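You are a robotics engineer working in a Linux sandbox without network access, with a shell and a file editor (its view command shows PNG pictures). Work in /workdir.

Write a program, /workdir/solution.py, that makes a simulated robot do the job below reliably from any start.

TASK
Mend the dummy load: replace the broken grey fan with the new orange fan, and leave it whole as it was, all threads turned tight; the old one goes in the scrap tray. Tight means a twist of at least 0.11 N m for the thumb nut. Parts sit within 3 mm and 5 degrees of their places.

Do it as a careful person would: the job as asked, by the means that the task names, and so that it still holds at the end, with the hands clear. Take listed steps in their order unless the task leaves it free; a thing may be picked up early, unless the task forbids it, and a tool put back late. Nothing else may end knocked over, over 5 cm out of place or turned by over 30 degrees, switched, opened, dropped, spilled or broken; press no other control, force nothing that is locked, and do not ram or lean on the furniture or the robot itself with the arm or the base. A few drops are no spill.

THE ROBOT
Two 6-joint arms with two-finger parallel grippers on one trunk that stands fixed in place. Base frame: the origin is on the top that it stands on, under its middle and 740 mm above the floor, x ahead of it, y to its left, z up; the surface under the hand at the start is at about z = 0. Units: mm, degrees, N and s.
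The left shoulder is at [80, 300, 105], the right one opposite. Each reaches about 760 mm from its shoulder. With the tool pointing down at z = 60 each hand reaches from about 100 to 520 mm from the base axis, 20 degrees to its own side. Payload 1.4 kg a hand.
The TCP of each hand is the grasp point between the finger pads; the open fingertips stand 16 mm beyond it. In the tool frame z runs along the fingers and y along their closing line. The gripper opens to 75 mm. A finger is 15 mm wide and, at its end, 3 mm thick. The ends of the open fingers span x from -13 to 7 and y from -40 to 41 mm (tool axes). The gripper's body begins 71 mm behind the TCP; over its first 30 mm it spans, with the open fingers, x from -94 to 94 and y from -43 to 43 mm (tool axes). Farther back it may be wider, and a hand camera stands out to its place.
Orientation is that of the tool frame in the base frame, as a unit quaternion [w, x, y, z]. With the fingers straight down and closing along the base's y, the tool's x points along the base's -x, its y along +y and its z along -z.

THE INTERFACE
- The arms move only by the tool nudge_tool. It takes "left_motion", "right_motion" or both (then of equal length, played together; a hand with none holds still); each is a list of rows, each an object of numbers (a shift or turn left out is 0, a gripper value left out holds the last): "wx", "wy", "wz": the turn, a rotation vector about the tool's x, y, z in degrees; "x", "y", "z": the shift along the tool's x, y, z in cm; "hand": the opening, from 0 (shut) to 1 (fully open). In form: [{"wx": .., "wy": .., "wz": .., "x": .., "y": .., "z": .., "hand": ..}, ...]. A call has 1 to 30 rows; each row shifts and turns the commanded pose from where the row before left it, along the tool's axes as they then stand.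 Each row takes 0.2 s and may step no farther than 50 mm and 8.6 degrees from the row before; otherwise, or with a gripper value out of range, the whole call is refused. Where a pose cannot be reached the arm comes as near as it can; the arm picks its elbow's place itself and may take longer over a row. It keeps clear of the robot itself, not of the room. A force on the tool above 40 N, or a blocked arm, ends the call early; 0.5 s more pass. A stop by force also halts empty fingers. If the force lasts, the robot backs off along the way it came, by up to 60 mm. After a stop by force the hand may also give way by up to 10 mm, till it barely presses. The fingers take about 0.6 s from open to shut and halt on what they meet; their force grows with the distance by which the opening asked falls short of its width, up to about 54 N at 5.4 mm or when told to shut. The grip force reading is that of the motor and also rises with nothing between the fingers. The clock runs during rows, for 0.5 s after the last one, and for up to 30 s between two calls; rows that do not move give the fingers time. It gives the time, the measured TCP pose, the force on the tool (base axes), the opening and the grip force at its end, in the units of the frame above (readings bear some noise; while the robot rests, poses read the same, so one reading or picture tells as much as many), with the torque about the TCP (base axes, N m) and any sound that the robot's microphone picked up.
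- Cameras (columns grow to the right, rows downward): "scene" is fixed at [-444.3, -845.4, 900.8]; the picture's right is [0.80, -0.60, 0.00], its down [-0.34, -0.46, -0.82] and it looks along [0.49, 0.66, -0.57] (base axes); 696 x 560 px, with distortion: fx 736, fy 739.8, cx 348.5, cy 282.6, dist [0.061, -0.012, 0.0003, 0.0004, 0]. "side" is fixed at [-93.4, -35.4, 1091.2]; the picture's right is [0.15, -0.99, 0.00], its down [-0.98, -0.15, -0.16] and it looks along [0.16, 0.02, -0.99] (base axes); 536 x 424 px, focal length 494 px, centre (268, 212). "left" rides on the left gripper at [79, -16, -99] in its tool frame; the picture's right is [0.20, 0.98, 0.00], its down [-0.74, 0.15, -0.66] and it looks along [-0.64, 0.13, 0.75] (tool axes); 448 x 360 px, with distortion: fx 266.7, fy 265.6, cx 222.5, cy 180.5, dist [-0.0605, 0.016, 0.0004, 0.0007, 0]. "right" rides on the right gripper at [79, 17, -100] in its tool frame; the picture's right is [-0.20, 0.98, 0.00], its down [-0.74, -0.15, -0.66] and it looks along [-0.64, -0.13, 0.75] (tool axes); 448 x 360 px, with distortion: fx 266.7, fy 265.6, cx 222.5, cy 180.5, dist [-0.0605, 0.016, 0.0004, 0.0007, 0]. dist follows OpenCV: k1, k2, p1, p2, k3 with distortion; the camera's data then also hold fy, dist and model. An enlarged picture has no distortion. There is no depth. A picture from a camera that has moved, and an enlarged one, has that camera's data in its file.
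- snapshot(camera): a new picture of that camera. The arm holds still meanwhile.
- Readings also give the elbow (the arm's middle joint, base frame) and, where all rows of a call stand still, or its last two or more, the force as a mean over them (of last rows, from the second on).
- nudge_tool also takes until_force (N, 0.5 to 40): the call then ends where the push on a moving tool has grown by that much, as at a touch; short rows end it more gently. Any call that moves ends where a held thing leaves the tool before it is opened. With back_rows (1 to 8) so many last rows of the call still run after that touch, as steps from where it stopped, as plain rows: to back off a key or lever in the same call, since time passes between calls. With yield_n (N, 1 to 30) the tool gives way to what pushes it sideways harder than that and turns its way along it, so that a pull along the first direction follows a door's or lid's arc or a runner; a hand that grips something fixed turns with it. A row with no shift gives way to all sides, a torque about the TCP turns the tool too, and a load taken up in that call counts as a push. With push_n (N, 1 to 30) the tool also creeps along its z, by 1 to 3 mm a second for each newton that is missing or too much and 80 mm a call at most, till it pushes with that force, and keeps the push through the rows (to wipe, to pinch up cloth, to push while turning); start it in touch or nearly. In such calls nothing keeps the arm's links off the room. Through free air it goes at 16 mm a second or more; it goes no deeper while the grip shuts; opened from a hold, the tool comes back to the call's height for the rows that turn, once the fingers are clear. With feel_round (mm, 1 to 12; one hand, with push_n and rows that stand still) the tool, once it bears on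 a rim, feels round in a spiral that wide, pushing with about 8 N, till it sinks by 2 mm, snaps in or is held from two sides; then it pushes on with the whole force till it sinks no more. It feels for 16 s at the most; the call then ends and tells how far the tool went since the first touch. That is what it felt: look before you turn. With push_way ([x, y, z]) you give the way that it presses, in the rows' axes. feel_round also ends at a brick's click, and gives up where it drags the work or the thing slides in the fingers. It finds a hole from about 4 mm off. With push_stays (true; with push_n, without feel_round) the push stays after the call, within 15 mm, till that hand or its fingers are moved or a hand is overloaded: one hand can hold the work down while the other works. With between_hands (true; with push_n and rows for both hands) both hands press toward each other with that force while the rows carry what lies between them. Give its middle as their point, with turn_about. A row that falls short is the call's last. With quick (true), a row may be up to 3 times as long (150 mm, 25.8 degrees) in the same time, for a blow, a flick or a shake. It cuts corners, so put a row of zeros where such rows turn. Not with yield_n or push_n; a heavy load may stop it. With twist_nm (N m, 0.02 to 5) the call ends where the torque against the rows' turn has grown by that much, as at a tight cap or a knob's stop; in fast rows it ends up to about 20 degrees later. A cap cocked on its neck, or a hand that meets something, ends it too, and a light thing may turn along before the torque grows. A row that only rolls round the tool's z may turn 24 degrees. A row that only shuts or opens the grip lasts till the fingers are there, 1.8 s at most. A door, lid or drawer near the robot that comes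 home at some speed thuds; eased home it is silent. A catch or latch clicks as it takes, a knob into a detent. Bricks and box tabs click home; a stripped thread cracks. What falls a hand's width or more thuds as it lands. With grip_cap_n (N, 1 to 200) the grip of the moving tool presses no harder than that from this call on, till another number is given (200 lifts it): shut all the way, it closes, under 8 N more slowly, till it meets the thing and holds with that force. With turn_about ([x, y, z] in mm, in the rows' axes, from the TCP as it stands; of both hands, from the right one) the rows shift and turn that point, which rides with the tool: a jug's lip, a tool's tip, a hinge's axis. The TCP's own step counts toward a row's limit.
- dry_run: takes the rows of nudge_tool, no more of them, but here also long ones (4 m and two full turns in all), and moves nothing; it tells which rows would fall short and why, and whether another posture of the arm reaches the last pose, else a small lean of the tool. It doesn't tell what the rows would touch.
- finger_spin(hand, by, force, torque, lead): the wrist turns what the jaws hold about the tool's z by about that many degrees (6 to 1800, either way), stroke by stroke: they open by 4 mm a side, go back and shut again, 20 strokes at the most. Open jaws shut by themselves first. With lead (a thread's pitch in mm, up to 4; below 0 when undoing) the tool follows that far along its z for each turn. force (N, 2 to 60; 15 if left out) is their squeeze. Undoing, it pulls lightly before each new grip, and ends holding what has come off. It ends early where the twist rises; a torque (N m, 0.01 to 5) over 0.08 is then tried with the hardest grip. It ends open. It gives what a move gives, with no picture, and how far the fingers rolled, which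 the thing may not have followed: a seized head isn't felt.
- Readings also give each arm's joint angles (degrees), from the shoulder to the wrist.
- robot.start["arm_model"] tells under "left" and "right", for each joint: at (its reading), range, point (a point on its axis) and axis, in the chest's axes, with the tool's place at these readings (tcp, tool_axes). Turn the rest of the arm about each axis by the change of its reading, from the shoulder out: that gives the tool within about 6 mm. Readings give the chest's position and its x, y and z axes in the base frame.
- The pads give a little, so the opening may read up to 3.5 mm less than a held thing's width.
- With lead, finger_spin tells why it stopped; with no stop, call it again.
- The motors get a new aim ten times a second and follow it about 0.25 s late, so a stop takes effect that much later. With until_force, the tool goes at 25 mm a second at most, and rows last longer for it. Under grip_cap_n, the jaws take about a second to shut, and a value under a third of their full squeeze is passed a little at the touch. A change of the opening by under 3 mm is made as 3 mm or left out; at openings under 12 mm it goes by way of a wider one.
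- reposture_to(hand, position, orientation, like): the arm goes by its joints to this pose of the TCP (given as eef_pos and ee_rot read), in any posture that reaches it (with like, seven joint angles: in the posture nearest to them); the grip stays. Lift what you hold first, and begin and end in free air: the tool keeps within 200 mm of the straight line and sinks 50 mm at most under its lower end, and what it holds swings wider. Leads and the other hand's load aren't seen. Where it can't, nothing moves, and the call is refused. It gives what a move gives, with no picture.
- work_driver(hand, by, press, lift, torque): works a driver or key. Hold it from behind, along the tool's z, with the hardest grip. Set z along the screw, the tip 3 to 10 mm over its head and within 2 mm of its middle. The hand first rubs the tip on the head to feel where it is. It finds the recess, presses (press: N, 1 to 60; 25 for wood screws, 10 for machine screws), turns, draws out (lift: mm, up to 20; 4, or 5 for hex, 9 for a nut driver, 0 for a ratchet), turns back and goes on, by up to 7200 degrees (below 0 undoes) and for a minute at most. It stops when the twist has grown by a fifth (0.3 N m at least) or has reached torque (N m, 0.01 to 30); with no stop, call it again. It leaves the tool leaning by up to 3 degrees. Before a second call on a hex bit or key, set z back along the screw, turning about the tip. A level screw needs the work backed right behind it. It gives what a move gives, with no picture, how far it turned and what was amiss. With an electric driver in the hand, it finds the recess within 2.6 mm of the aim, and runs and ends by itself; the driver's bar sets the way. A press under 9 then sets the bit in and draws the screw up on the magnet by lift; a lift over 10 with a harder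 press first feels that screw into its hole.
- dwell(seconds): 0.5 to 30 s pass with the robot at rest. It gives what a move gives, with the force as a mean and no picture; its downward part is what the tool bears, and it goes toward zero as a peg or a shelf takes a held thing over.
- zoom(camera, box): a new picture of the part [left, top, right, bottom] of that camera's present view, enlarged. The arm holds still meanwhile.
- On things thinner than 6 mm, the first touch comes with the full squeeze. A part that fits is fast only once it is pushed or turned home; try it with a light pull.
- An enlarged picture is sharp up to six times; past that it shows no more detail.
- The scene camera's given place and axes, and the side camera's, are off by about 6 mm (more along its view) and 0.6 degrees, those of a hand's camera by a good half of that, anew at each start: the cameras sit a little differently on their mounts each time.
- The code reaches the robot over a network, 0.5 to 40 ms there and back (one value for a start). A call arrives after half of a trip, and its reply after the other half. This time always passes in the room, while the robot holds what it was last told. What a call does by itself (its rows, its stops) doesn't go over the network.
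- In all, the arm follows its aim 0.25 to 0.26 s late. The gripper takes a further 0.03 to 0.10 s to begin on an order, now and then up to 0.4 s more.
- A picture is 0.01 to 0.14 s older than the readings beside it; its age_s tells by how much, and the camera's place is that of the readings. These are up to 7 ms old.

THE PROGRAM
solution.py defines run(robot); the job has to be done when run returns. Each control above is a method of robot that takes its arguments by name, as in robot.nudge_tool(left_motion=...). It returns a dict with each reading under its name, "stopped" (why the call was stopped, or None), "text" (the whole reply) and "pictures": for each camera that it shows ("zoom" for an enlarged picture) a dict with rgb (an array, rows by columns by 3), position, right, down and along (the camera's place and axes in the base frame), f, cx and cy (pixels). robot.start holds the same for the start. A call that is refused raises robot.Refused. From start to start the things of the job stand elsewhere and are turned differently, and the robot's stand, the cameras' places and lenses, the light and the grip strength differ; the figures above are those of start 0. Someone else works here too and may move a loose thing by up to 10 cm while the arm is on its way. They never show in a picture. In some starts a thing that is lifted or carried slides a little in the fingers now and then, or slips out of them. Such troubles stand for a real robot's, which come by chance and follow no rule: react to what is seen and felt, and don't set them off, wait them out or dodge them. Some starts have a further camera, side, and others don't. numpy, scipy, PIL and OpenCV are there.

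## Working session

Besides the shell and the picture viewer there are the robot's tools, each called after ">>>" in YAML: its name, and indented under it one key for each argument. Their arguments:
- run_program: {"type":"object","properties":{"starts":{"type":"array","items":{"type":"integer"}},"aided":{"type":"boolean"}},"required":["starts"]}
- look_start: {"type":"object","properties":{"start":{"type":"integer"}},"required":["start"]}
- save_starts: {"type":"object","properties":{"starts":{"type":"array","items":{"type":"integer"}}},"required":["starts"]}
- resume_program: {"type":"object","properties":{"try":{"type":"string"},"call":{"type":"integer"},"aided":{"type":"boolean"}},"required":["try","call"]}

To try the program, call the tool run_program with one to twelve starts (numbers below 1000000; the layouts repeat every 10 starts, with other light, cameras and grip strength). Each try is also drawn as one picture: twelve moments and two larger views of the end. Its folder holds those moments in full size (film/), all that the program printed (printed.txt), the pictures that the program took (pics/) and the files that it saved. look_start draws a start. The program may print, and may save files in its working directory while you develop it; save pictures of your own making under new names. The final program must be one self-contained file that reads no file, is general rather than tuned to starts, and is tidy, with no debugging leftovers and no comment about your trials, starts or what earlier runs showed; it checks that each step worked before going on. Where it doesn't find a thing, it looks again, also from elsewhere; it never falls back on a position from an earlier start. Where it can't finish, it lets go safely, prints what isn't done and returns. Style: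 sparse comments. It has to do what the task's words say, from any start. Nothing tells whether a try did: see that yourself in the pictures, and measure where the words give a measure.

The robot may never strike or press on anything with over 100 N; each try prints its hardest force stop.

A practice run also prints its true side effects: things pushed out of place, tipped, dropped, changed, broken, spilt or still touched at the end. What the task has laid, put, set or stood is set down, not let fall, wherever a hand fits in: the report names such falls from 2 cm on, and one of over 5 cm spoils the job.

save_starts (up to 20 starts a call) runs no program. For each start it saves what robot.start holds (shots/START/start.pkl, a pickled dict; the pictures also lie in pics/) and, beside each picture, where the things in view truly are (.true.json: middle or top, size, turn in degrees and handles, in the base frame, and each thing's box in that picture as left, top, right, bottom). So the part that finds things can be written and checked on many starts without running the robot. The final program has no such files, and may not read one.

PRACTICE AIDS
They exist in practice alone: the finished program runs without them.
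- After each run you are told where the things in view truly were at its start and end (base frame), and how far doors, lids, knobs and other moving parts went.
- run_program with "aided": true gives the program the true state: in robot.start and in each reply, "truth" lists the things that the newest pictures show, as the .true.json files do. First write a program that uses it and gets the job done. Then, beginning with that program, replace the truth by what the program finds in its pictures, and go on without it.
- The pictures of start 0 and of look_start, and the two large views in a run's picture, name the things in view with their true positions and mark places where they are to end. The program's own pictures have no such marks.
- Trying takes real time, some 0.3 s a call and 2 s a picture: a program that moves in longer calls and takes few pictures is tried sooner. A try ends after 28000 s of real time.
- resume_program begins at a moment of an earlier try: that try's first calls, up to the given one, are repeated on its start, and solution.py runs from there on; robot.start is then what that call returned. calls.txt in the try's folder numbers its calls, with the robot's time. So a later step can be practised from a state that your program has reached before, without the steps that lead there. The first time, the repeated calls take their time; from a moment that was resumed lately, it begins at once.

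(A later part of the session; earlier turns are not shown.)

```bash
cd /workdir; ls -la solution.py dev/final_037.py; for s in 13 18 19; do echo == $s; grep "fit fits" runs/038_start$s/moves.txt | awk '{print $2,$3,$4}' | sed 's#fits/##' | sed -n 8,34p | tr '\n' ';'; echo; done; echo == 16; awk '/^#18[0-9] /{f=1} f' runs/038_start16/moves.txt | grep "identify\|alike\|fit fits" | cut -c1-170 | head -50
```

```text
-rw-r--r-- 1 agent agent  98681 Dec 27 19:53 dev/final_037.py
-rw-r--r-- 1 agent agent 108233 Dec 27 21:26 solution.py
== 13
0028_008_in_hand share=0.83 n=158;0031_009_in_hand share=0.74 n=158;0040_010_measure share=0.94 n=226;0042_011_measure share=0.90 n=226;0044_012_measure share=0.80 n=227;0047_013_in_hand share=0.70 n=212;0049_014_in_hand share=0.74 n=213;0057_015_measure share=0.90 n=226;0059_016_measure share=0.89 n=162;0061_017_measure share=0.46 n=159;0089_018_measure share=0.84 n=161;0091_019_measure share=0.79 n=162;0093_020_measure share=0.65 n=128;0097_021_measure share=0.63 n=97;0100_022_measure share=0.54 n=97;0118_023_measure share=0.40 n=268;0132_024_measure share=0.52 n=255;0139_025_measure share=0.90 n=162;0141_026_measure share=0.42 n=160;0160_027_measure share=0.40 n=267;0174_028_measure share=0.53 n=255;0181_029_measure share=0.91 n=162;0183_030_measure share=0.63 n=108;0187_031_measure share=0.37 n=216;0203_032_measure share=0.52 n=254;
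== 18
0031_008_in_hand share=0.87 n=168;0039_009_measure share=0.89 n=218;0041_010_measure share=0.89 n=226;0043_011_measure share=0.89 n=225;0047_012_measure share=0.83 n=222;0063_013_measure share=0.74 n=195;0065_014_measure share=0.70 n=195;0068_015_measure share=0.64 n=195;0071_016_measure share=0.63 n=194;0074_017_measure share=0.61 n=194;0079_018_in_hand share=0.83 n=158;0082_019_in_hand share=0.75 n=158;0091_020_measure share=0.93 n=227;0093_021_measure share=0.88 n=227;0097_022_measure share=0.82 n=226;0099_023_measure share=0.83 n=227;0102_024_measure share=0.85 n=226;0105_025_in_hand share=0.72 n=210;0107_026_in_hand share=0.67 n=212;0114_027_measure share=0.89 n=228;0116_028_measure share=0.91 n=103;0118_029_measure share=0.89 n=95;0122_030_measure share=0.58 n=92;0125_031_measure share=0.69 n=102;0128_032_measure share=0.33 n=217;0139_033_measure share=0.77 n=103;0141_034_measure share=0.37 n=172;
== 19
0027_008_measure share=0.82 n=197;0029_009_measure share=0.81 n=196;0032_010_in_hand share=0.80 n=158;0034_011_in_hand share=0.72 n=157;0042_012_measure share=0.92 n=227;0044_013_measure share=0.88 n=227;0046_014_measure share=0.80 n=226;0048_015_measure share=0.79 n=226;0051_016_in_hand share=0.76 n=211;0053_017_in_hand share=0.79 n=211;0060_018_measure share=0.90 n=226;0067_019_measure share=0.45 n=218;0085_020_measure share=0.87 n=227;0087_021_measure share=0.86 n=225;0091_022_measure share=0.80 n=226;0094_023_in_hand share=0.69 n=209;0096_024_in_hand share=0.75 n=210;0104_025_measure share=0.86 n=227;0108_026_measure share=0.12 n=102;0134_027_measure share=0.39 n=239;0154_028_measure share=0.35 n=246;0170_029_measure share=0.77 n=105;0172_030_measure share=0.37 n=217;0192_031_measure share=0.40 n=223;0212_032_measure share=0.40 n=160;0228_033_measure share=0.75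 n=104;0230_034_measure share=0.32 n=165;
== 16
  identify orange fan right [ 285. -530.    0.] 0.6822013306952128 297 [ 288.46 -530.13    0.  ] 0.0 -31.252168910829624 0.186309814453125 0.186309814453125 1
  identify orange fan right [ 285. -530.    0.] 0.22358071447583616 216 [ 295.85 -512.58   30.  ] 90.0 168.36558055441387 0.238494873046875 0.238494873046875 1
  identify orange fan right [ 285. -530.    0.] 0.6602015966474122 223 [ 288.11 -531.15   25.  ] 180.0 0.0 0.2324981689453125 0.2324981689453125 1
  identify orange fan right [ 285. -530.    0.] 0.6021218745663814 298 [ 286.77 -534.71    2.16] 1.5875985830051151 -31.28772756858786 0.186676025390625 0.186676025390625
  identify orange fan side [ 280. -530.    0.] 0.487506612493482 294 [ 272.78 -537.91    0.  ] 1.7075472925031877e-06 58.33360940905865 0.141143798828125 0.14114379882812
    fit fits/0190_044_measure share=0.60 n=296 d=[-2.41 -1.51  0.62 -0.69  0.33  0.14] sd=[0.08 0.07 0.16 0.2  0.23 0.12] cpu=0.8
  alike 0.603027374210424 0.5628492639114604
  alike 0.603027374210424 0.5784367460932407
  alike 0.603027374210424 0.6019203715345215
  alike 0.603027374210424 0.6101844162194138
  alike 0.603027374210424 0.5316812366157421
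  alike 0.603027374210424 0.5534306839419847
  alike 0.603027374210424 0.5284694443385188
    fit fits/0192_045_measure share=0.66 n=296 d=[-1.37 -1.67  0.32 -0.64  0.33 -0.32] sd=[0.07 0.07 0.13 0.18 0.2  0.11] cpu=0.1
    fit fits/0196_046_measure share=0.65 n=296 d=[ 0.88  0.39  0.24 -0.55  0.2   0.1 ] sd=[0.07 0.07 0.11 0.16 0.18 0.11] cpu=0.1
    fit fits/0198_047_measure share=0.66 n=296 d=[-0.35  1.35  0.82 -0.38  0.26  0.  ] sd=[0.07 0.07 0.11 0.15 0.18 0.11] cpu=0.1
    fit fits/0201_048_in_hand share=0.65 n=244 d=[-0.7  -0.76 -0.24 -0.35  0.11 -0.03] sd=[0.09 0.07 0.12 0.16 0.22 0.15] cpu=0.2
    fit fits/0204_049_in_hand share=0.66 n=244 d=[ 0.   -0.   -0.   -0.   -0.05 -0.03] sd=[0.09 0.07 0.12 0.16 0.22 0.15] cpu=0.0
    fit fits/0211_050_measure share=0.63 n=296 d=[-1.02 -1.04  0.82  0.62  0.23 -0.12] sd=[0.07 0.07 0.16 0.21 0.22 0.11] cpu=0.1
```

```bash
cd /workdir; cp dev/final_037.py solution.py; ls -la dev | head -60; wc -l dev/p*.py solution.py; cat dev/final dev/build
```

```text
total 900
drwxr-xr-x  4 agent agent   4096 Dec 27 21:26 .
drwxr-xr-x 10 agent agent   4096 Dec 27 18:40 ..
-rw-r--r--  1 agent agent    179 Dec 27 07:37 asm.py
-rw-r--r--  1 agent agent   2072 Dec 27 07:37 ba.py
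drwxr-xr-x  2 agent agent   4096 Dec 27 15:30 bak26
drwxr-xr-x  2 agent agent   4096 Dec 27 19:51 bak36
-rw-r--r--  1 agent agent   2533 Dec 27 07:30 base0.py
-rw-r--r--  1 agent agent   2368 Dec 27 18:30 bench.py
-rw-r--r--  1 agent agent   6560 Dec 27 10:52 bound.npy
-rw-r--r--  1 agent agent   6176 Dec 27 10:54 bound2.npy
-rwxr-xr-x  1 agent agent    114 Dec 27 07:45 build
-rw-r--r--  1 agent agent 480589 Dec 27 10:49 dry.pkl
-rw-r--r--  1 agent agent    180 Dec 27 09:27 ed.py
-rwxr-xr-x  1 agent agent    386 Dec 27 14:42 final
-rw-r--r--  1 agent agent  98681 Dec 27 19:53 final_037.py
-rw-r--r--  1 agent agent   4666 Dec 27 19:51 harness.py
-rwxr-xr-x  1 agent agent    445 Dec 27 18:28 idlog
-rw-r--r--  1 agent agent   1032 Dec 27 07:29 kin.py
-rwxr-xr-x  1 agent agent    387 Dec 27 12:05 log
-rwxr-xr-x  1 agent agent    203 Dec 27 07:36 mk
-rw-r--r--  1 agent agent   5686 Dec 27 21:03 mvlib.py
-rw-r--r--  1 agent agent   2247 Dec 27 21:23 p0_head.py
-rw-r--r--  1 agent agent  14012 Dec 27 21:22 p1_vision.py
-rw-r--r--  1 agent agent   4733 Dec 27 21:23 p2_models.py
-rw-r--r--  1 agent agent   2886 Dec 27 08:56 p3_chain.py
-rw-r--r--  1 agent agent  11225 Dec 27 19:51 p4_arm.py
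-rw-r--r--  1 agent agent   4225 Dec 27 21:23 p5_world.py
-rw-r--r--  1 agent agent  15497 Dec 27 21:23 p6_room.py
-rw-r--r--  1 agent agent   6363 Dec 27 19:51 p7_find.py
-rw-r--r--  1 agent agent  40620 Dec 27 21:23 p8_job.py
-rw-r--r--  1 agent agent   5475 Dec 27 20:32 plan.py
-rw-r--r--  1 agent agent   6186 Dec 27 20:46 plan_mv.py
-rw-r--r--  1 agent agent   5895 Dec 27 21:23 plan_tip.py
-rw-r--r--  1 agent agent   4668 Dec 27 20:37 planlib.py
-rw-r--r--  1 agent agent   1402 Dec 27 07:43 resF.pkl
-rw-r--r--  1 agent agent   2146 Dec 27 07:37 resL.pkl
-rw-r--r--  1 agent agent   2042 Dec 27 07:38 resL2.pkl
-rw-r--r--  1 agent agent    386 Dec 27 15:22 sheet.py
-rw-r--r--  1 agent agent   1485 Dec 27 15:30 surv.py
-rw-r--r--  1 agent agent   1090 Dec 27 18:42 t.py
-rw-r--r--  1 agent agent   1036 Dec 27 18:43 t1.py
-rw-r--r--  1 agent agent   2803 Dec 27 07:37 t2.py
-rw-r--r--  1 agent agent   2580 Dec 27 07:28 tri.py
-rw-r--r--  1 agent agent   2467 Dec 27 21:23 util.py
-rw-r--r--  1 agent agent   1715 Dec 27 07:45 x1.py
-rw-r--r--  1 agent agent   2279 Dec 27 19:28 x10.py
-rw-r--r--  1 agent agent   1734 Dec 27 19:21 x11.py
-rw-r--r--  1 agent agent   1759 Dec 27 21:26 x12.py
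-rw-r--r--  1 agent agent   1468 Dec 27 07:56 x2.py
-rw-r--r--  1 agent agent   2295 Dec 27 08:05 x3.py
-rw-r--r--  1 agent agent   1307 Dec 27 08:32 x4.py
-rw-r--r--  1 agent agent   2075 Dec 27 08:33 x5.py
-rw-r--r--  1 agent agent   1058 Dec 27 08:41 x6.py
-rw-r--r--  1 agent agent    274 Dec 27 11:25 x7.py
-rw-r--r--  1 agent agent   2204 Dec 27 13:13 x8.py
-rw-r--r--  1 agent agent    683 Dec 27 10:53 x9.py
   103 dev/p0_head.py
   300 dev/p1_vision.py
   122 dev/p2_models.py
    64 dev/p3_chain.py
   231 dev/p4_arm.py
    86 dev/p5_world.py
   296 dev/p6_room.py
   138 dev/p7_find.py
   806 dev/p8_job.py
   107 dev/plan.py
   120 dev/plan_mv.py
   116 dev/plan_tip.py
    93 dev/planlib.py
  2092 solution.py
  4674 total
#!/usr/bin/env python3
import glob,re,py_compile
s=''.join(open(f).read() for f in sorted(glob.glob('/workdir/dev/p[0-8]_*.py')))
out=[]
for l in s.split('\n'):
    if l.strip().startswith('say('): continue
    l=re.sub(r'^(\s*)e = (.*)  # dev$',r'\1\2',l)
    out.append(l)
open('/workdir/solution.py','w').write('\n'.join(out))
py_compile.compile('/workdir/solution.py',doraise=True)
#!/bin/bash
cd /workdir; cat dev/p[0-9]_*.py dev/harness.py "$1" > solution.py; python3 -m py_compile solution.py
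```

```bash
cd /workdir/dev; cat p0_head.py p1_vision.py p2_models.py
```

```text
"""Replaces the fan of the dummy load.

The fixed cameras tell roughly where things are. Every grasp and every fit is then guided by the hand's
camera: edge models of the parts are fitted to its pictures, which gives their poses relative to the fingers.
Lengths are in mm, angles in degrees, poses are 4x4 matrices in the base frame.
"""
import itertools

import cv2
import numpy as np
from scipy.spatial import ConvexHull
from scipy.spatial.transform import Rotation

norm = np.linalg.norm
UP = np.array([0.0, 0.0, 1.0])


class Trouble(Exception):
    pass


class NoWay(Trouble):
    pass


class Lost(Trouble):
    def __init__(self, thing, why="is not where it was"):
        super().__init__(f"the {thing.name} {why}")
        self.thing = thing


# ---------------------------------------------------------------- geometry

def rot(w):
    return cv2.Rodrigues(np.radians(np.asarray(w, float)))[0]


def rotvec(R):
    return np.degrees(Rotation.from_matrix(R[..., :3, :3]).as_rotvec())


def pose(p=(0, 0, 0), R=None):
    T = np.eye(4)
    T[:3, 3] = p
    if R is not None:
        T[:3, :3] = R
    return T


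def flat(x, y, z=0.0, yaw=0.0):
    return pose((x, y, z), rot((0, 0, yaw)))


def down(x, y, z, yaw=0.0):
    return pose((x, y, z), rot((0, 0, yaw)) @ np.diag([-1.0, 1.0, -1.0]))


def turns(x, y, z, step=30):
    return np.array([flat(x, y, z, a) for a in range(0, 360, step)])


def inv(T):
    return pose(-T[:3, :3].T @ T[:3, 3], T[:3, :3].T)


def apply(T, P):
    return np.asarray(P, float) @ T[:3, :3].T + T[:3, 3]


def shifted(T, d):
    return pose(d) @ T


def raised(T, z):
    return shifted(T, (0, 0, z))


def turned(T, w, about):
    R = rot(w)
    return pose(about - R @ about, R) @ T


def gap(A, B):
    """Shift and turn that lead from pose A to pose B."""
    return np.concatenate([B[..., :3, 3] - A[..., :3, 3], rotvec(B[..., :3, :3] @ A[..., :3, :3].swapaxes(-1, -2))], -1)


def yaw_of(T):
    return np.degrees(np.arctan2(T[1, 0] - T[0, 1], T[0, 0] + T[1, 1]))


def wrap(a, period=360.0):
    return (a + period / 2) % period - period / 2


def unit(v):
    return v / np.maximum(norm(v, axis=-1, keepdims=True), 1e-9)


def nearest_rotation(M):
    u, _, v = np.linalg.svd(M)
    return u @ v


# ---------------------------------------------------------------- pictures and edge models

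class Picture:
    def __init__(self, data):
        self.rgb = np.asarray(data["rgb"], np.float32)
        self.size = np.array(self.rgb.shape[1::-1])
        axes = np.array([data["right"], data["down"], data["along"]]).T
        self.T = pose(data["position"], nearest_rotation(axes))
        self.f = np.array([data["f"], data.get("fy", data["f"])])
        self.c = np.array([data["cx"], data["cy"]]) - 0.5
        self.dist = np.array(data.get("dist", np.zeros(5)), float)
        self.smooth = cv2.GaussianBlur(self.rgb, (0, 0), 0.7)

    @property
    def eye(self):
        return self.T[:3, 3]

    def depth(self, P):
        return (P - self.eye) @ self.T[:3, 2]

    def project(self, P):
        Q = (np.asarray(P, float) - self.eye) @ self.T[:3, :3]
        x, y = np.moveaxis(np.clip(Q[..., :2] / np.maximum(Q[..., 2:], 1.0), -3, 3), -1, 0)
        k1, k2, p1, p2, k3 = self.dist
        r2 = np.minimum(x * x + y * y, 2.0)
        k = 1 + r2 * (k1 + r2 * (k2 + r2 * k3))
        return np.stack([x * k + 2 * p1 * x * y + p2 * (r2 + 2 * x * x),
                         y * k + 2 * p2 * x * y + p1 * (r2 + 2 * y * y)], -1) * self.f + self.c

    def ray(self, uv):
        q = ((np.asarray(uv, float) - self.c) / self.f).reshape(-1, 1, 2)
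        q = cv2.undistortPoints(q, np.eye(3), self.dist).reshape(-1, 2)
        return unit(np.c_[q, np.ones(len(q))] @ self.T[:3, :3].T).reshape(np.shape(uv)[:-1] + (3,))

    def at_height(self, uv, z):
        d = self.ray(uv)
        return self.eye + d * (z - self.eye[2]) / np.minimum(d[..., 2:], -1e-3)

    def inside(self, uv, margin=2):
        return np.all((uv >= margin) & (uv <= self.size - 1 - margin), -1)

    def colours(self, uv, image=None):
        m = np.asarray(uv, np.float32).reshape(len(uv), -1, 2)
        image = self.smooth if image is None else image
        out = cv2.remap(image, m, None, cv2.INTER_LINEAR, borderMode=cv2.BORDER_REPLICATE)
        return out.reshape(np.shape(uv)[:-1] + image.shape[2:])


class Solid:
    """A convex body, given by its corner points."""

    def __init__(self, points):
        self.points = np.asarray(points, float)
        self.planes = np.unique(ConvexHull(self.points).equations.round(5), axis=0)

    def crossed(self, eye, P, far=1.0, grow=0.0):
        """Which of the sight lines from eye to P (up to far times that length) pass through the body."""
        slope = (P - eye) @ self.planes[:, :3].T
        slope[np.abs(slope) < 1e-9] = 1e-9
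        t = (grow - self.planes[:, 3] - self.planes[:, :3] @ eye) / slope
        enter = np.where(slope < 0, t, 0).max(1)
        return enter < np.minimum(np.where(slope > 0, t, np.inf).min(1), far)

    def outline(self, eye, step):
        """Points on the silhouette, with its direction and the way inward."""
        middle = self.points.mean(0)
        w = unit(middle - eye)
        u = unit(np.cross(w, (0.31, 0.83, 0.46)))
        d = self.points - eye
        flatten = np.c_[d @ u, d @ np.cross(w, u)] / np.maximum(d @ w, 1.0)[:, None]
        a = self.points[cv2.convexHull((1000 * flatten).astype(np.float32), returnPoints=False)[:, 0]]
        e = np.roll(a, -1, 0) - a
        length = np.maximum(norm(e, axis=1), 1e-9)
        end = np.cumsum(length)
        s = np.arange(step / 2, end[-1], step)
        i = np.searchsorted(end, s)
        P = a[i] + e[i] * (1 - (end[i] - s) / length[i])[:, None]
        return P, unit(e[i]), unit(middle - P)


def box(x, y, z):
    return Solid(list(itertools.product(x, y, z)))


def circle(x, y, z, r, n):
    a = (np.arange(n) + 0.5) * 2 * np.pi / n
    return np.c_[x + r * np.cos(a), y + r * np.sin(a), np.full(n, float(z))]


def lathe(x, y, profile, n=32):
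    return Solid(np.vstack([circle(x, y, z, r, n) for r, z in profile]))


# How the colour changes across an edge, going inward; the shorter the vector, the more any change will do.
BRIGHT = (0.58, 0.58, 0.58)
DARK = (-0.58, -0.58, -0.58)
DULL = (-0.3, -0.15, -0.15)
WARM = (0.75, 0.0, -0.66)
BRASSY = (0.45, 0.0, -0.4)
REDDER = (0.85, -0.37, -0.37)
GREENER = (-0.75, 0.1, -0.65)
ANY = (0.0, 0.0, 0.0)


class Model:
    def __init__(self, centre=(0, 0, 0)):
        self.centre = np.array(centre, float)
        self.solids, self.outlines, self.see_through = [], [], []
        self.marks = np.zeros((0, 16))

    @property
    def points(self):
        return np.vstack([s.points for s in self.solids])

    def body(self, solid, colour=None, step=3.0, weight=1.0, union=()):
        self.solids.append(solid)
        if colour is not None:
            self.outlines.append((solid, colour, step, weight, union))
        return solid

    def mark(self, P, along, inward, colour, weight=1.0, wall=0):
        """wall: 1 or -1 where a wall below the edge faces inward or outward; the edge counts while that is hidden."""
        columns = [np.broadcast_to(v, P.shape) for v in (P, along, inward, colour)]
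        self.marks = np.vstack([self.marks, np.c_[np.hstack(columns), np.full(len(P), weight), wall * columns[2]]])

    def line(self, a, b, inward, colour, step=3.0, weight=1.0, wall=0):
        a, b = np.array(a, float), np.array(b, float)
        n = max(1, round(norm(b - a) / step))
        self.mark(a + np.outer((np.arange(n) + 0.5) / n, b - a), unit(b - a), inward, colour, weight, wall)

    def rectangle(self, x, y, z, colour, step=3.0, weight=1.0, wall=0):
        for i, sign in ((0, 1), (1, -1)):
            self.line((x[0], y[i], z), (x[1], y[i], z), (0, sign, 0), colour, step, weight, wall)
            self.line((x[i], y[0], z), (x[i], y[1], z), (sign, 0, 0), colour, step, weight, wall)

    def ring(self, x, y, z, r, colour, n, weight=1.0, wall=0):
        P = circle(x, y, z, r, n)
        inward = unit((x, y, z) - P)
        self.mark(P, np.cross(inward, UP), inward, colour, weight, wall)

    def plus(self, other, T):
        """This model with another one standing at T."""
        both = Model(self.centre)
        moved = {s: Solid(apply(T, s.points)) for s in other.solids}
        both.solids = self.solids + list(moved.values())
        both.see_through = self.see_through + [moved[s] for s in other.see_through]
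        both.outlines = self.outlines + [(moved[s], c, step, w, [moved[u] for u in union])
                                         for s, c, step, w, union in other.outlines]
        m, R = other.marks, T[:3, :3].T
        both.marks = np.vstack([self.marks, np.c_[apply(T, m[:, :3]), m[:, 3:6] @ R, m[:, 6:9] @ R, m[:, 9:13],
                                                 m[:, 13:] @ R]])
        return both

    def edges(self, X, eye, others=()):
        """The edge points that are in sight: place, direction, way inward, colour change, weight."""
        e = apply(inv(X), eye)
        rows = [self.marks[np.sum(self.marks[:, 13:] * unit(e - self.marks[:, :3]), 1) < 0.05, :13]]
        for solid, colour, step, weight, union in self.outlines:
            P, along, inward = solid.outline(e, step)
            free = np.ones(len(P), bool)
            for s in union:
                if s is not solid:
                    free &= ~s.crossed(e, P, np.inf, 0.3)
            rows.append(np.c_[P, along, inward, np.tile((*colour, weight), (len(P), 1))][free])
        E = np.vstack(rows)
        for s in self.solids:
            hidden = s.crossed(e, E[:, :3], 1.0, -0.25)
            if s in self.see_through:
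                hidden &= ((E[:, :3] @ s.planes[:, :3].T + s.planes[:, 3]).max(1) > -0.2) | (e[2] < E[:, 2] + 10)
            E = E[~hidden]
        return E[~covered(eye, apply(X, E[:, :3]), others)]


def covered(eye, P, bodies, grow=1.0, far=1.0):
    """Which of the points lie behind any of the bodies, each a model and its pose."""
    hit = np.zeros(len(P), bool)
    for model, X in bodies:
        e, Q = apply(inv(X), eye), apply(inv(X), P)
        for solid in model.solids:
            hit |= solid.crossed(e, Q, far, grow)
    return hit


def in_picture(pic, E, X, margin=2):
    """The edge points that lie in the picture, their pixels and their inward normals there."""
    P = apply(X, E[:, :3])
    uv = pic.project(P)
    t = pic.project(P + 0.2 * E[:, 3:6] @ X[:3, :3].T) - uv
    n = unit(t[:, ::-1] * (1, -1))
    n *= np.where(np.sum(n * (pic.project(P + 0.2 * E[:, 6:9] @ X[:3, :3].T) - uv), 1) < 0, -1, 1)[:, None]
    keep = pic.inside(uv, margin) & (pic.depth(P) > 20) & (norm(t, axis=1) * pic.depth(P) > 0.03 * pic.f[0])
    return E[keep], uv[keep], n[keep]


def response(change, colour):
    return np.sum(change * colour, -1) + 0.7 * (1 - norm(colour, axis=-1)).clip(0) * norm(change, axis=-1)


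def find_edges(pic, E, uv, n, reach):
    """Seeks each edge along its normal: how far off it lies, and how clear it is (0 to 1)."""
    s = np.arange(-np.ceil(reach) - 2, np.ceil(reach) + 2.1, 0.5)
    line = uv[:, None] + s[:, None] * n[:, None]
    side = (n[:, ::-1] * (1, -1))[:, None]
    profile = sum(pic.colours(line + k * side) for k in (-1.2, 0, 1.2)) / 3
    r = response(profile[:, 4:] - profile[:, :-4], E[:, None, 9:12])
    s = s[2:-2]
    peak = (r[:, 1:-1] >= r[:, :-2]) & (r[:, 1:-1] > r[:, 2:])
    merit = np.where(peak, np.sqrt(np.maximum(r[:, 1:-1], 0)) * np.exp(-0.7 * (s[1:-1] / reach) ** 2), 0)
    i, k = np.arange(len(E)), merit.argmax(1) + 1
    a, b, c = r[i, k - 1], r[i, k], r[i, k + 1]
    offset = s[k] + 0.25 * np.clip((a - c) / np.minimum(a - 2 * b + c, -1e-6), -2, 2)
    return offset, np.where(merit.max(1) > 0, np.clip((b - 3.0) / 12.0, 0, 1), 0)


class Fit:
    """A model's pose X, the share of its edges that were found there, and the covariance of shift and turn."""

    def __init__(self, X, share=0.0, count=0, cov=None):
        self.X, self.share, self.count = X, share, count
        self.cov = np.eye(6) * 1e4 if cov is None else cov


def fit(pics, model, X, spread, reaches=(4, 2.5, 1.5, 1.0), others=(), prior=None):
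    """Fits the model to pictures taken from one place. spread: the prior's covariance; reaches in mm."""
    prior = X if prior is None else prior
    prior_info = np.linalg.inv(spread if np.ndim(spread) == 2 else np.diag(np.square(spread)))
    at = pose(model.centre)
    for reach in reaches:
        seen = model.edges(X, pics[0].eye, others)
        scale = max(pics[0].depth(apply(X, model.centre)), 50.0)
        found = []
        for pic in pics:
            E, uv, n = in_picture(pic, seen, X)
            if len(E):
                px = max(reach * pic.f[0] / scale, 1.5)
                offset, clear = find_edges(pic, E, uv, n, px)
                found.append((pic, E, uv + offset[:, None] * n, n, clear, px))
        count = sum(len(f[1]) for f in found)
        if count < 8:
            return Fit(X)
        for _ in range(4):
            H, g = prior_info.copy(), prior_info @ gap(X @ at, prior @ at)
            centre, good, total = apply(X, model.centre), 0.0, 0.0
            for pic, E, target, n, clear, px in found:
                P = apply(X, E[:, :3])
                uv = pic.project(P)
                G = np.stack([np.sum((pic.project(P + 0.1 * d) - uv) * n, 1) * 10 for d in np.eye(3)], 1)
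                J = np.c_[G, np.radians(np.cross(P - centre, G))]
                r = np.sum((target - uv) * n, 1)
                fine = np.hypot(0.5, 0.12 * pic.f[0] / scale)
                sigma = max(fine, 0.25 * px)
                w = 0.5 * E[:, 12] * clear / (1 + (r / sigma) ** 2) ** 2 / sigma ** 2
                H += (J.T * w) @ J
                g += (J.T * w) @ r
                good += np.sum(E[:, 12] * np.minimum(2 * clear, 1) * np.exp(-0.25 * (r / fine) ** 2))
                total += E[:, 12].sum()
            d = np.linalg.solve(H, g)
            X = shifted(turned(X, d[3:], centre), d[:3])
    return Fit(X, good / total, count, np.linalg.inv(H))


def sweep(pic, model, poses, radius, others=(), keep=3):
    """Slides the model, in each of the poses, over the picture by up to radius (mm); gives the best matches."""
    scale = pic.f[0] / max(pic.depth(apply(poses[0], model.centre)), 50.0)
    steps, most = (20, 260) if len(poses) < 100 else (13, 130)
    step = max(1.0, 0.8 * scale, radius * scale / steps)
    image = cv2.GaussianBlur(pic.rgb, (0, 0), 0.8 * step)
    gx, gy = (cv2.Sobel(image, cv2.CV_32F, *d, scale=step / 4) for d in ((1, 0), (0, 1)))
    gradient = np.concatenate([gx, gy], 2)
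    k = int(radius * scale / step)
    grid = np.stack(np.meshgrid(np.arange(-k, k + 1), np.arange(-k, k + 1)), -1) * step
    matches = []
    for X in poses:
        E, uv, n = in_picture(pic, model.edges(X, pic.eye, others), X, -radius * scale / 2)
        if len(E) < 8:
            continue
        pick = np.linspace(0, len(E) - 1, min(len(E), most)).astype(int)
        E, uv, n = E[pick], uv[pick], n[pick].astype(np.float32)
        at = np.rint(uv[:, None] + grid.reshape(1, -1, 2)).astype(int)
        ok = pic.inside(at, 1)
        G = gradient[np.clip(at[..., 1], 0, pic.size[1] - 1), np.clip(at[..., 0], 0, pic.size[0] - 1)]
        nx, ny = n[:, :1, None], n[:, 1:, None]
        across = response(G[..., :3] * nx + G[..., 3:] * ny, E[:, None, 9:12].astype(np.float32))
        along = norm(G[..., 3:] * nx - G[..., :3] * ny, axis=-1)
        r = np.clip((across - 0.7 * along) / 14, 0, 1) * ok
        score = (E[:, 12] @ r / (0.7 * E[:, 12] @ ok + 0.3 * E[:, 12].sum())).reshape(grid.shape[:2]).astype(np.float32)
        peaks = np.argwhere(score >= cv2.dilate(score, np.ones((5, 5))))
        middle = uv.mean(0)
        for i, j in sorted(peaks, key=lambda p: -score[tuple(p)])[:keep]:
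            matches.append((score[i, j], X, middle, middle + grid[i, j]))
    best = []
    for score, X, a, b in sorted(matches, key=lambda m: -m[0]):
        Y = turned(X, np.degrees(np.cross(pic.ray(a), pic.ray(b))), pic.eye)
        if all(norm(gap(Y, Z) / (4, 4, 4, 8, 8, 8)) > 1 for Z in best):
            best.append(Y)
        if len(best) == keep:
            break
    return best


# ---------------------------------------------------------------- the parts

STUDS = ((25.0, 25.0), (-25.0, -25.0))
CORNERS = tuple(itertools.product((25.0, -25.0), repeat=2))
BOARD_TOP, SINK_TOP, FAN_TOP, GUARD_TOP, STUD_TOP = 13.5, 48.0, 73.0, 76.0, 82.0
THREAD, PITCH = 4.3, 0.7
TRAY_FLOOR = 4.0
FLOORS = (0, BOARD_TOP, SINK_TOP, FAN_TOP, GUARD_TOP, FAN_TOP + 15)
TWIST = 0.2


def load_model():
    m = Model((0, 0, 60))
    m.body(box((-85, 85), (-60, 60), (0, 7.5)))
    m.rectangle((-84.9, 84.9), (-59.9, 59.9), 7.5, (0.9, 0, 0.3), 6, 0.3)
    m.body(box((-75, 75), (-52, 52), (12.5, 13.5)), GREENER, 4)
    for y in (14, -6):
        m.body(box((-69.9, -48.2), (y - 4.45, y + 4.45), (13.5, 22.7)), BRIGHT, 4, 0.5)
    for y in (18, 0):
        m.body(lathe(60, y, ((5, 13.5), (5, 27.6)), 12))
        m.ring(60, y, 27.6, 3.5, BRIGHT, 8, 0.5)
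    for x, y in itertools.product((-70, 70), (-47, 47)):
        m.ring(x, y, 14.9, 2.45, BRIGHT, 6, 0.5)
    m.body(box((-42, 42), (-30, 30), (13.5, SINK_TOP)))
    m.body(box((-11, 11), (-41.5, -30), (13.5, 48)))
    for x, y in STUDS:
        m.body(lathe(x, y, ((2, SINK_TOP), (2, STUD_TOP)), 8))
    return m


def guard_model():
    m = Model((0, 0, 8))
    m.body(box((-30.1, 30.1), (-30.1, 30.1), (0, 3)), BRIGHT)
    m.body(lathe(0, 0, ((23, 3), (23, 15))))
    for x, y in CORNERS:
        m.ring(x, y, 3, 2.35, DARK, 8, 0.3)
    for inner, outer, n in ((5.0, 7.8, 12), (9.7, 12.3, 20), (14.2, 16.8, 28), (18.65, 21.0, 36)):
        m.ring(0, 0, 15, inner, BRIGHT, n - 4, 0.8, -1)
        m.ring(0, 0, 15, outer, DARK, n, 0.8, 1)
    return m


def nut_model():
    m = Model((0, 0, 18))
    pieces = [lathe(0, 0, ((9.2, 14.6), (10.18, 15), (10.18, 22.9), (9.28, 24)), 48),
              lathe(0, 0, ((5, 2), (5, 14.6))), lathe(0, 0, ((6.3, 0), (6.3, 2.2), (5, 3.4)))]
    for s in pieces:
        m.body(s, BRASSY, 1.5, 1.0, pieces)
    m.ring(0, 0, 24, 2.3, DARK, 12)
    m.ring(0, 0, 24, 9.3, ANY, 32)
    m.ring(0, 0, 0, 2.3, DARK, 16, 1.5)
    m.ring(0, 0, 0, 6.2, ANY, 20, 0.5)
    return m


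def fan_model(orange):
    m = Model((0, 0, 15))
    frame, plug = box((-30, 30), (-30, 30), (0, 25)), box((-6.75, 6.75), (-36.9, -30), (0, 15))
    m.body(frame, DARK if orange else DULL, 3, 1.0, (plug,))
    m.see_through.append(frame)
    m.body(plug, BRIGHT, 2, 1.0, (frame,))
    m.rectangle((-30, 30), (-30, 30), 25, ANY, 3, 0.5)
    for x, y in CORNERS:
        m.ring(x, y, 24.1, 2.55, DARK, 10, 1.0, -1)
        m.ring(x, y, 25, 3.2, DARK, 10, 0.7, 1)
    m.ring(0, 0, 25, 28.2, WARM if orange else ANY, 48, 0.7, 1)
    if orange:
        m.ring(0, 0, 21.7, 12.5, BRIGHT, 28, 1.0, -1)
        for k in range(7):
            R = rot((0, 0, 21.2 + k * 360 / 7))
            m.line(R @ (14, 0, 21.9), R @ (25, 1.7, 21.9), R @ (0, -1, 0), (0.9, 0.3, 0), 2.0)
        for x, y in CORNERS:
            m.ring(x, y, 0, 3.2, DARK, 10, 0.7, 1)
        m.ring(0, 0, 0, 28.2, WARM, 48, 0.7, 1)
        m.ring(0, 0, 0, 12.5, (-0.9, -0.3, 0), 36, 1.5)
    else:
        m.ring(0, 0, 22.35, 12.4, BRIGHT, 48, 1.5, -1)
    return m


def tray_model():
    m = Model((0, 0, 14))
    m.outlines.append((box((-70, 70), (-60, 60), (0, 28)), REDDER, 4, 1.0, ()))
    m.body(box((-70, 70), (-60, 60), (0, TRAY_FLOOR)))
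    for sign in (1, -1):
        m.body(box((67 * sign, 70 * sign), (-60, 60), (0, 28)))
        m.body(box((-70, 70), (57 * sign, 60 * sign), (0, 28)))
    m.rectangle((-67, 67), (-57, 57), 28, DARK, 6, 0.5)
    return m


def leaflet_model():
    m = Model((0, 0, 100))
    m.body(Solid([(x, y, z) for x in (-210, 210) for y, z in ((-97, 0), (97, 0), (0, 265))]))
    return m


def stand_model(bases):
    m = Model((0, 0, 200))
    m.body(lathe(0, 0, ((56, 0), (56, 95)), 12))
    m.body(Solid(np.vstack([circle(0, 0, 90, 42, 12), circle(-160, 0, 600, 50, 12)])))
    for x, y in bases:
        m.body(box((x - 47, x + 47), (y - 111, y + 111), (0, 77)))
    return m


def fingers_model(width):
    # z, front x, back x, inner y at the front and at the back, outer y
    levels = ((16, 5.9, -4, 0, 0, 2.65), (13.3, 6.4, -7.9, 0, 0, 3.0), (-10.9, 6.4, -26.4, 0, 0, 7.3),
              (-42, 6.9, -56.9, 1.5, 2.8, 19.7), (-66, 7, -95, 1.5, 3, 26))
    m = Model()
    for side in (1, -1):
        rings = [[(x, side * (width / 2 + y), z) for x, y in ((front, a), (front, out), (back, b), (back, out))]
                 for z, front, back, a, b, out in levels]
        pieces = [Solid(rings[0] + rings[1] + rings[2]), Solid(rings[2] + rings[3]), Solid(rings[3] + rings[4])]
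        m.body(pieces[0], DARK, 1.0, 1.0, pieces)
        m.body(pieces[1], DARK, 2.0, 0.7, pieces)
        m.body(pieces[2])
    m.body(box((-95, 7), (-52, 52), (-101, -66)))
    return m
```

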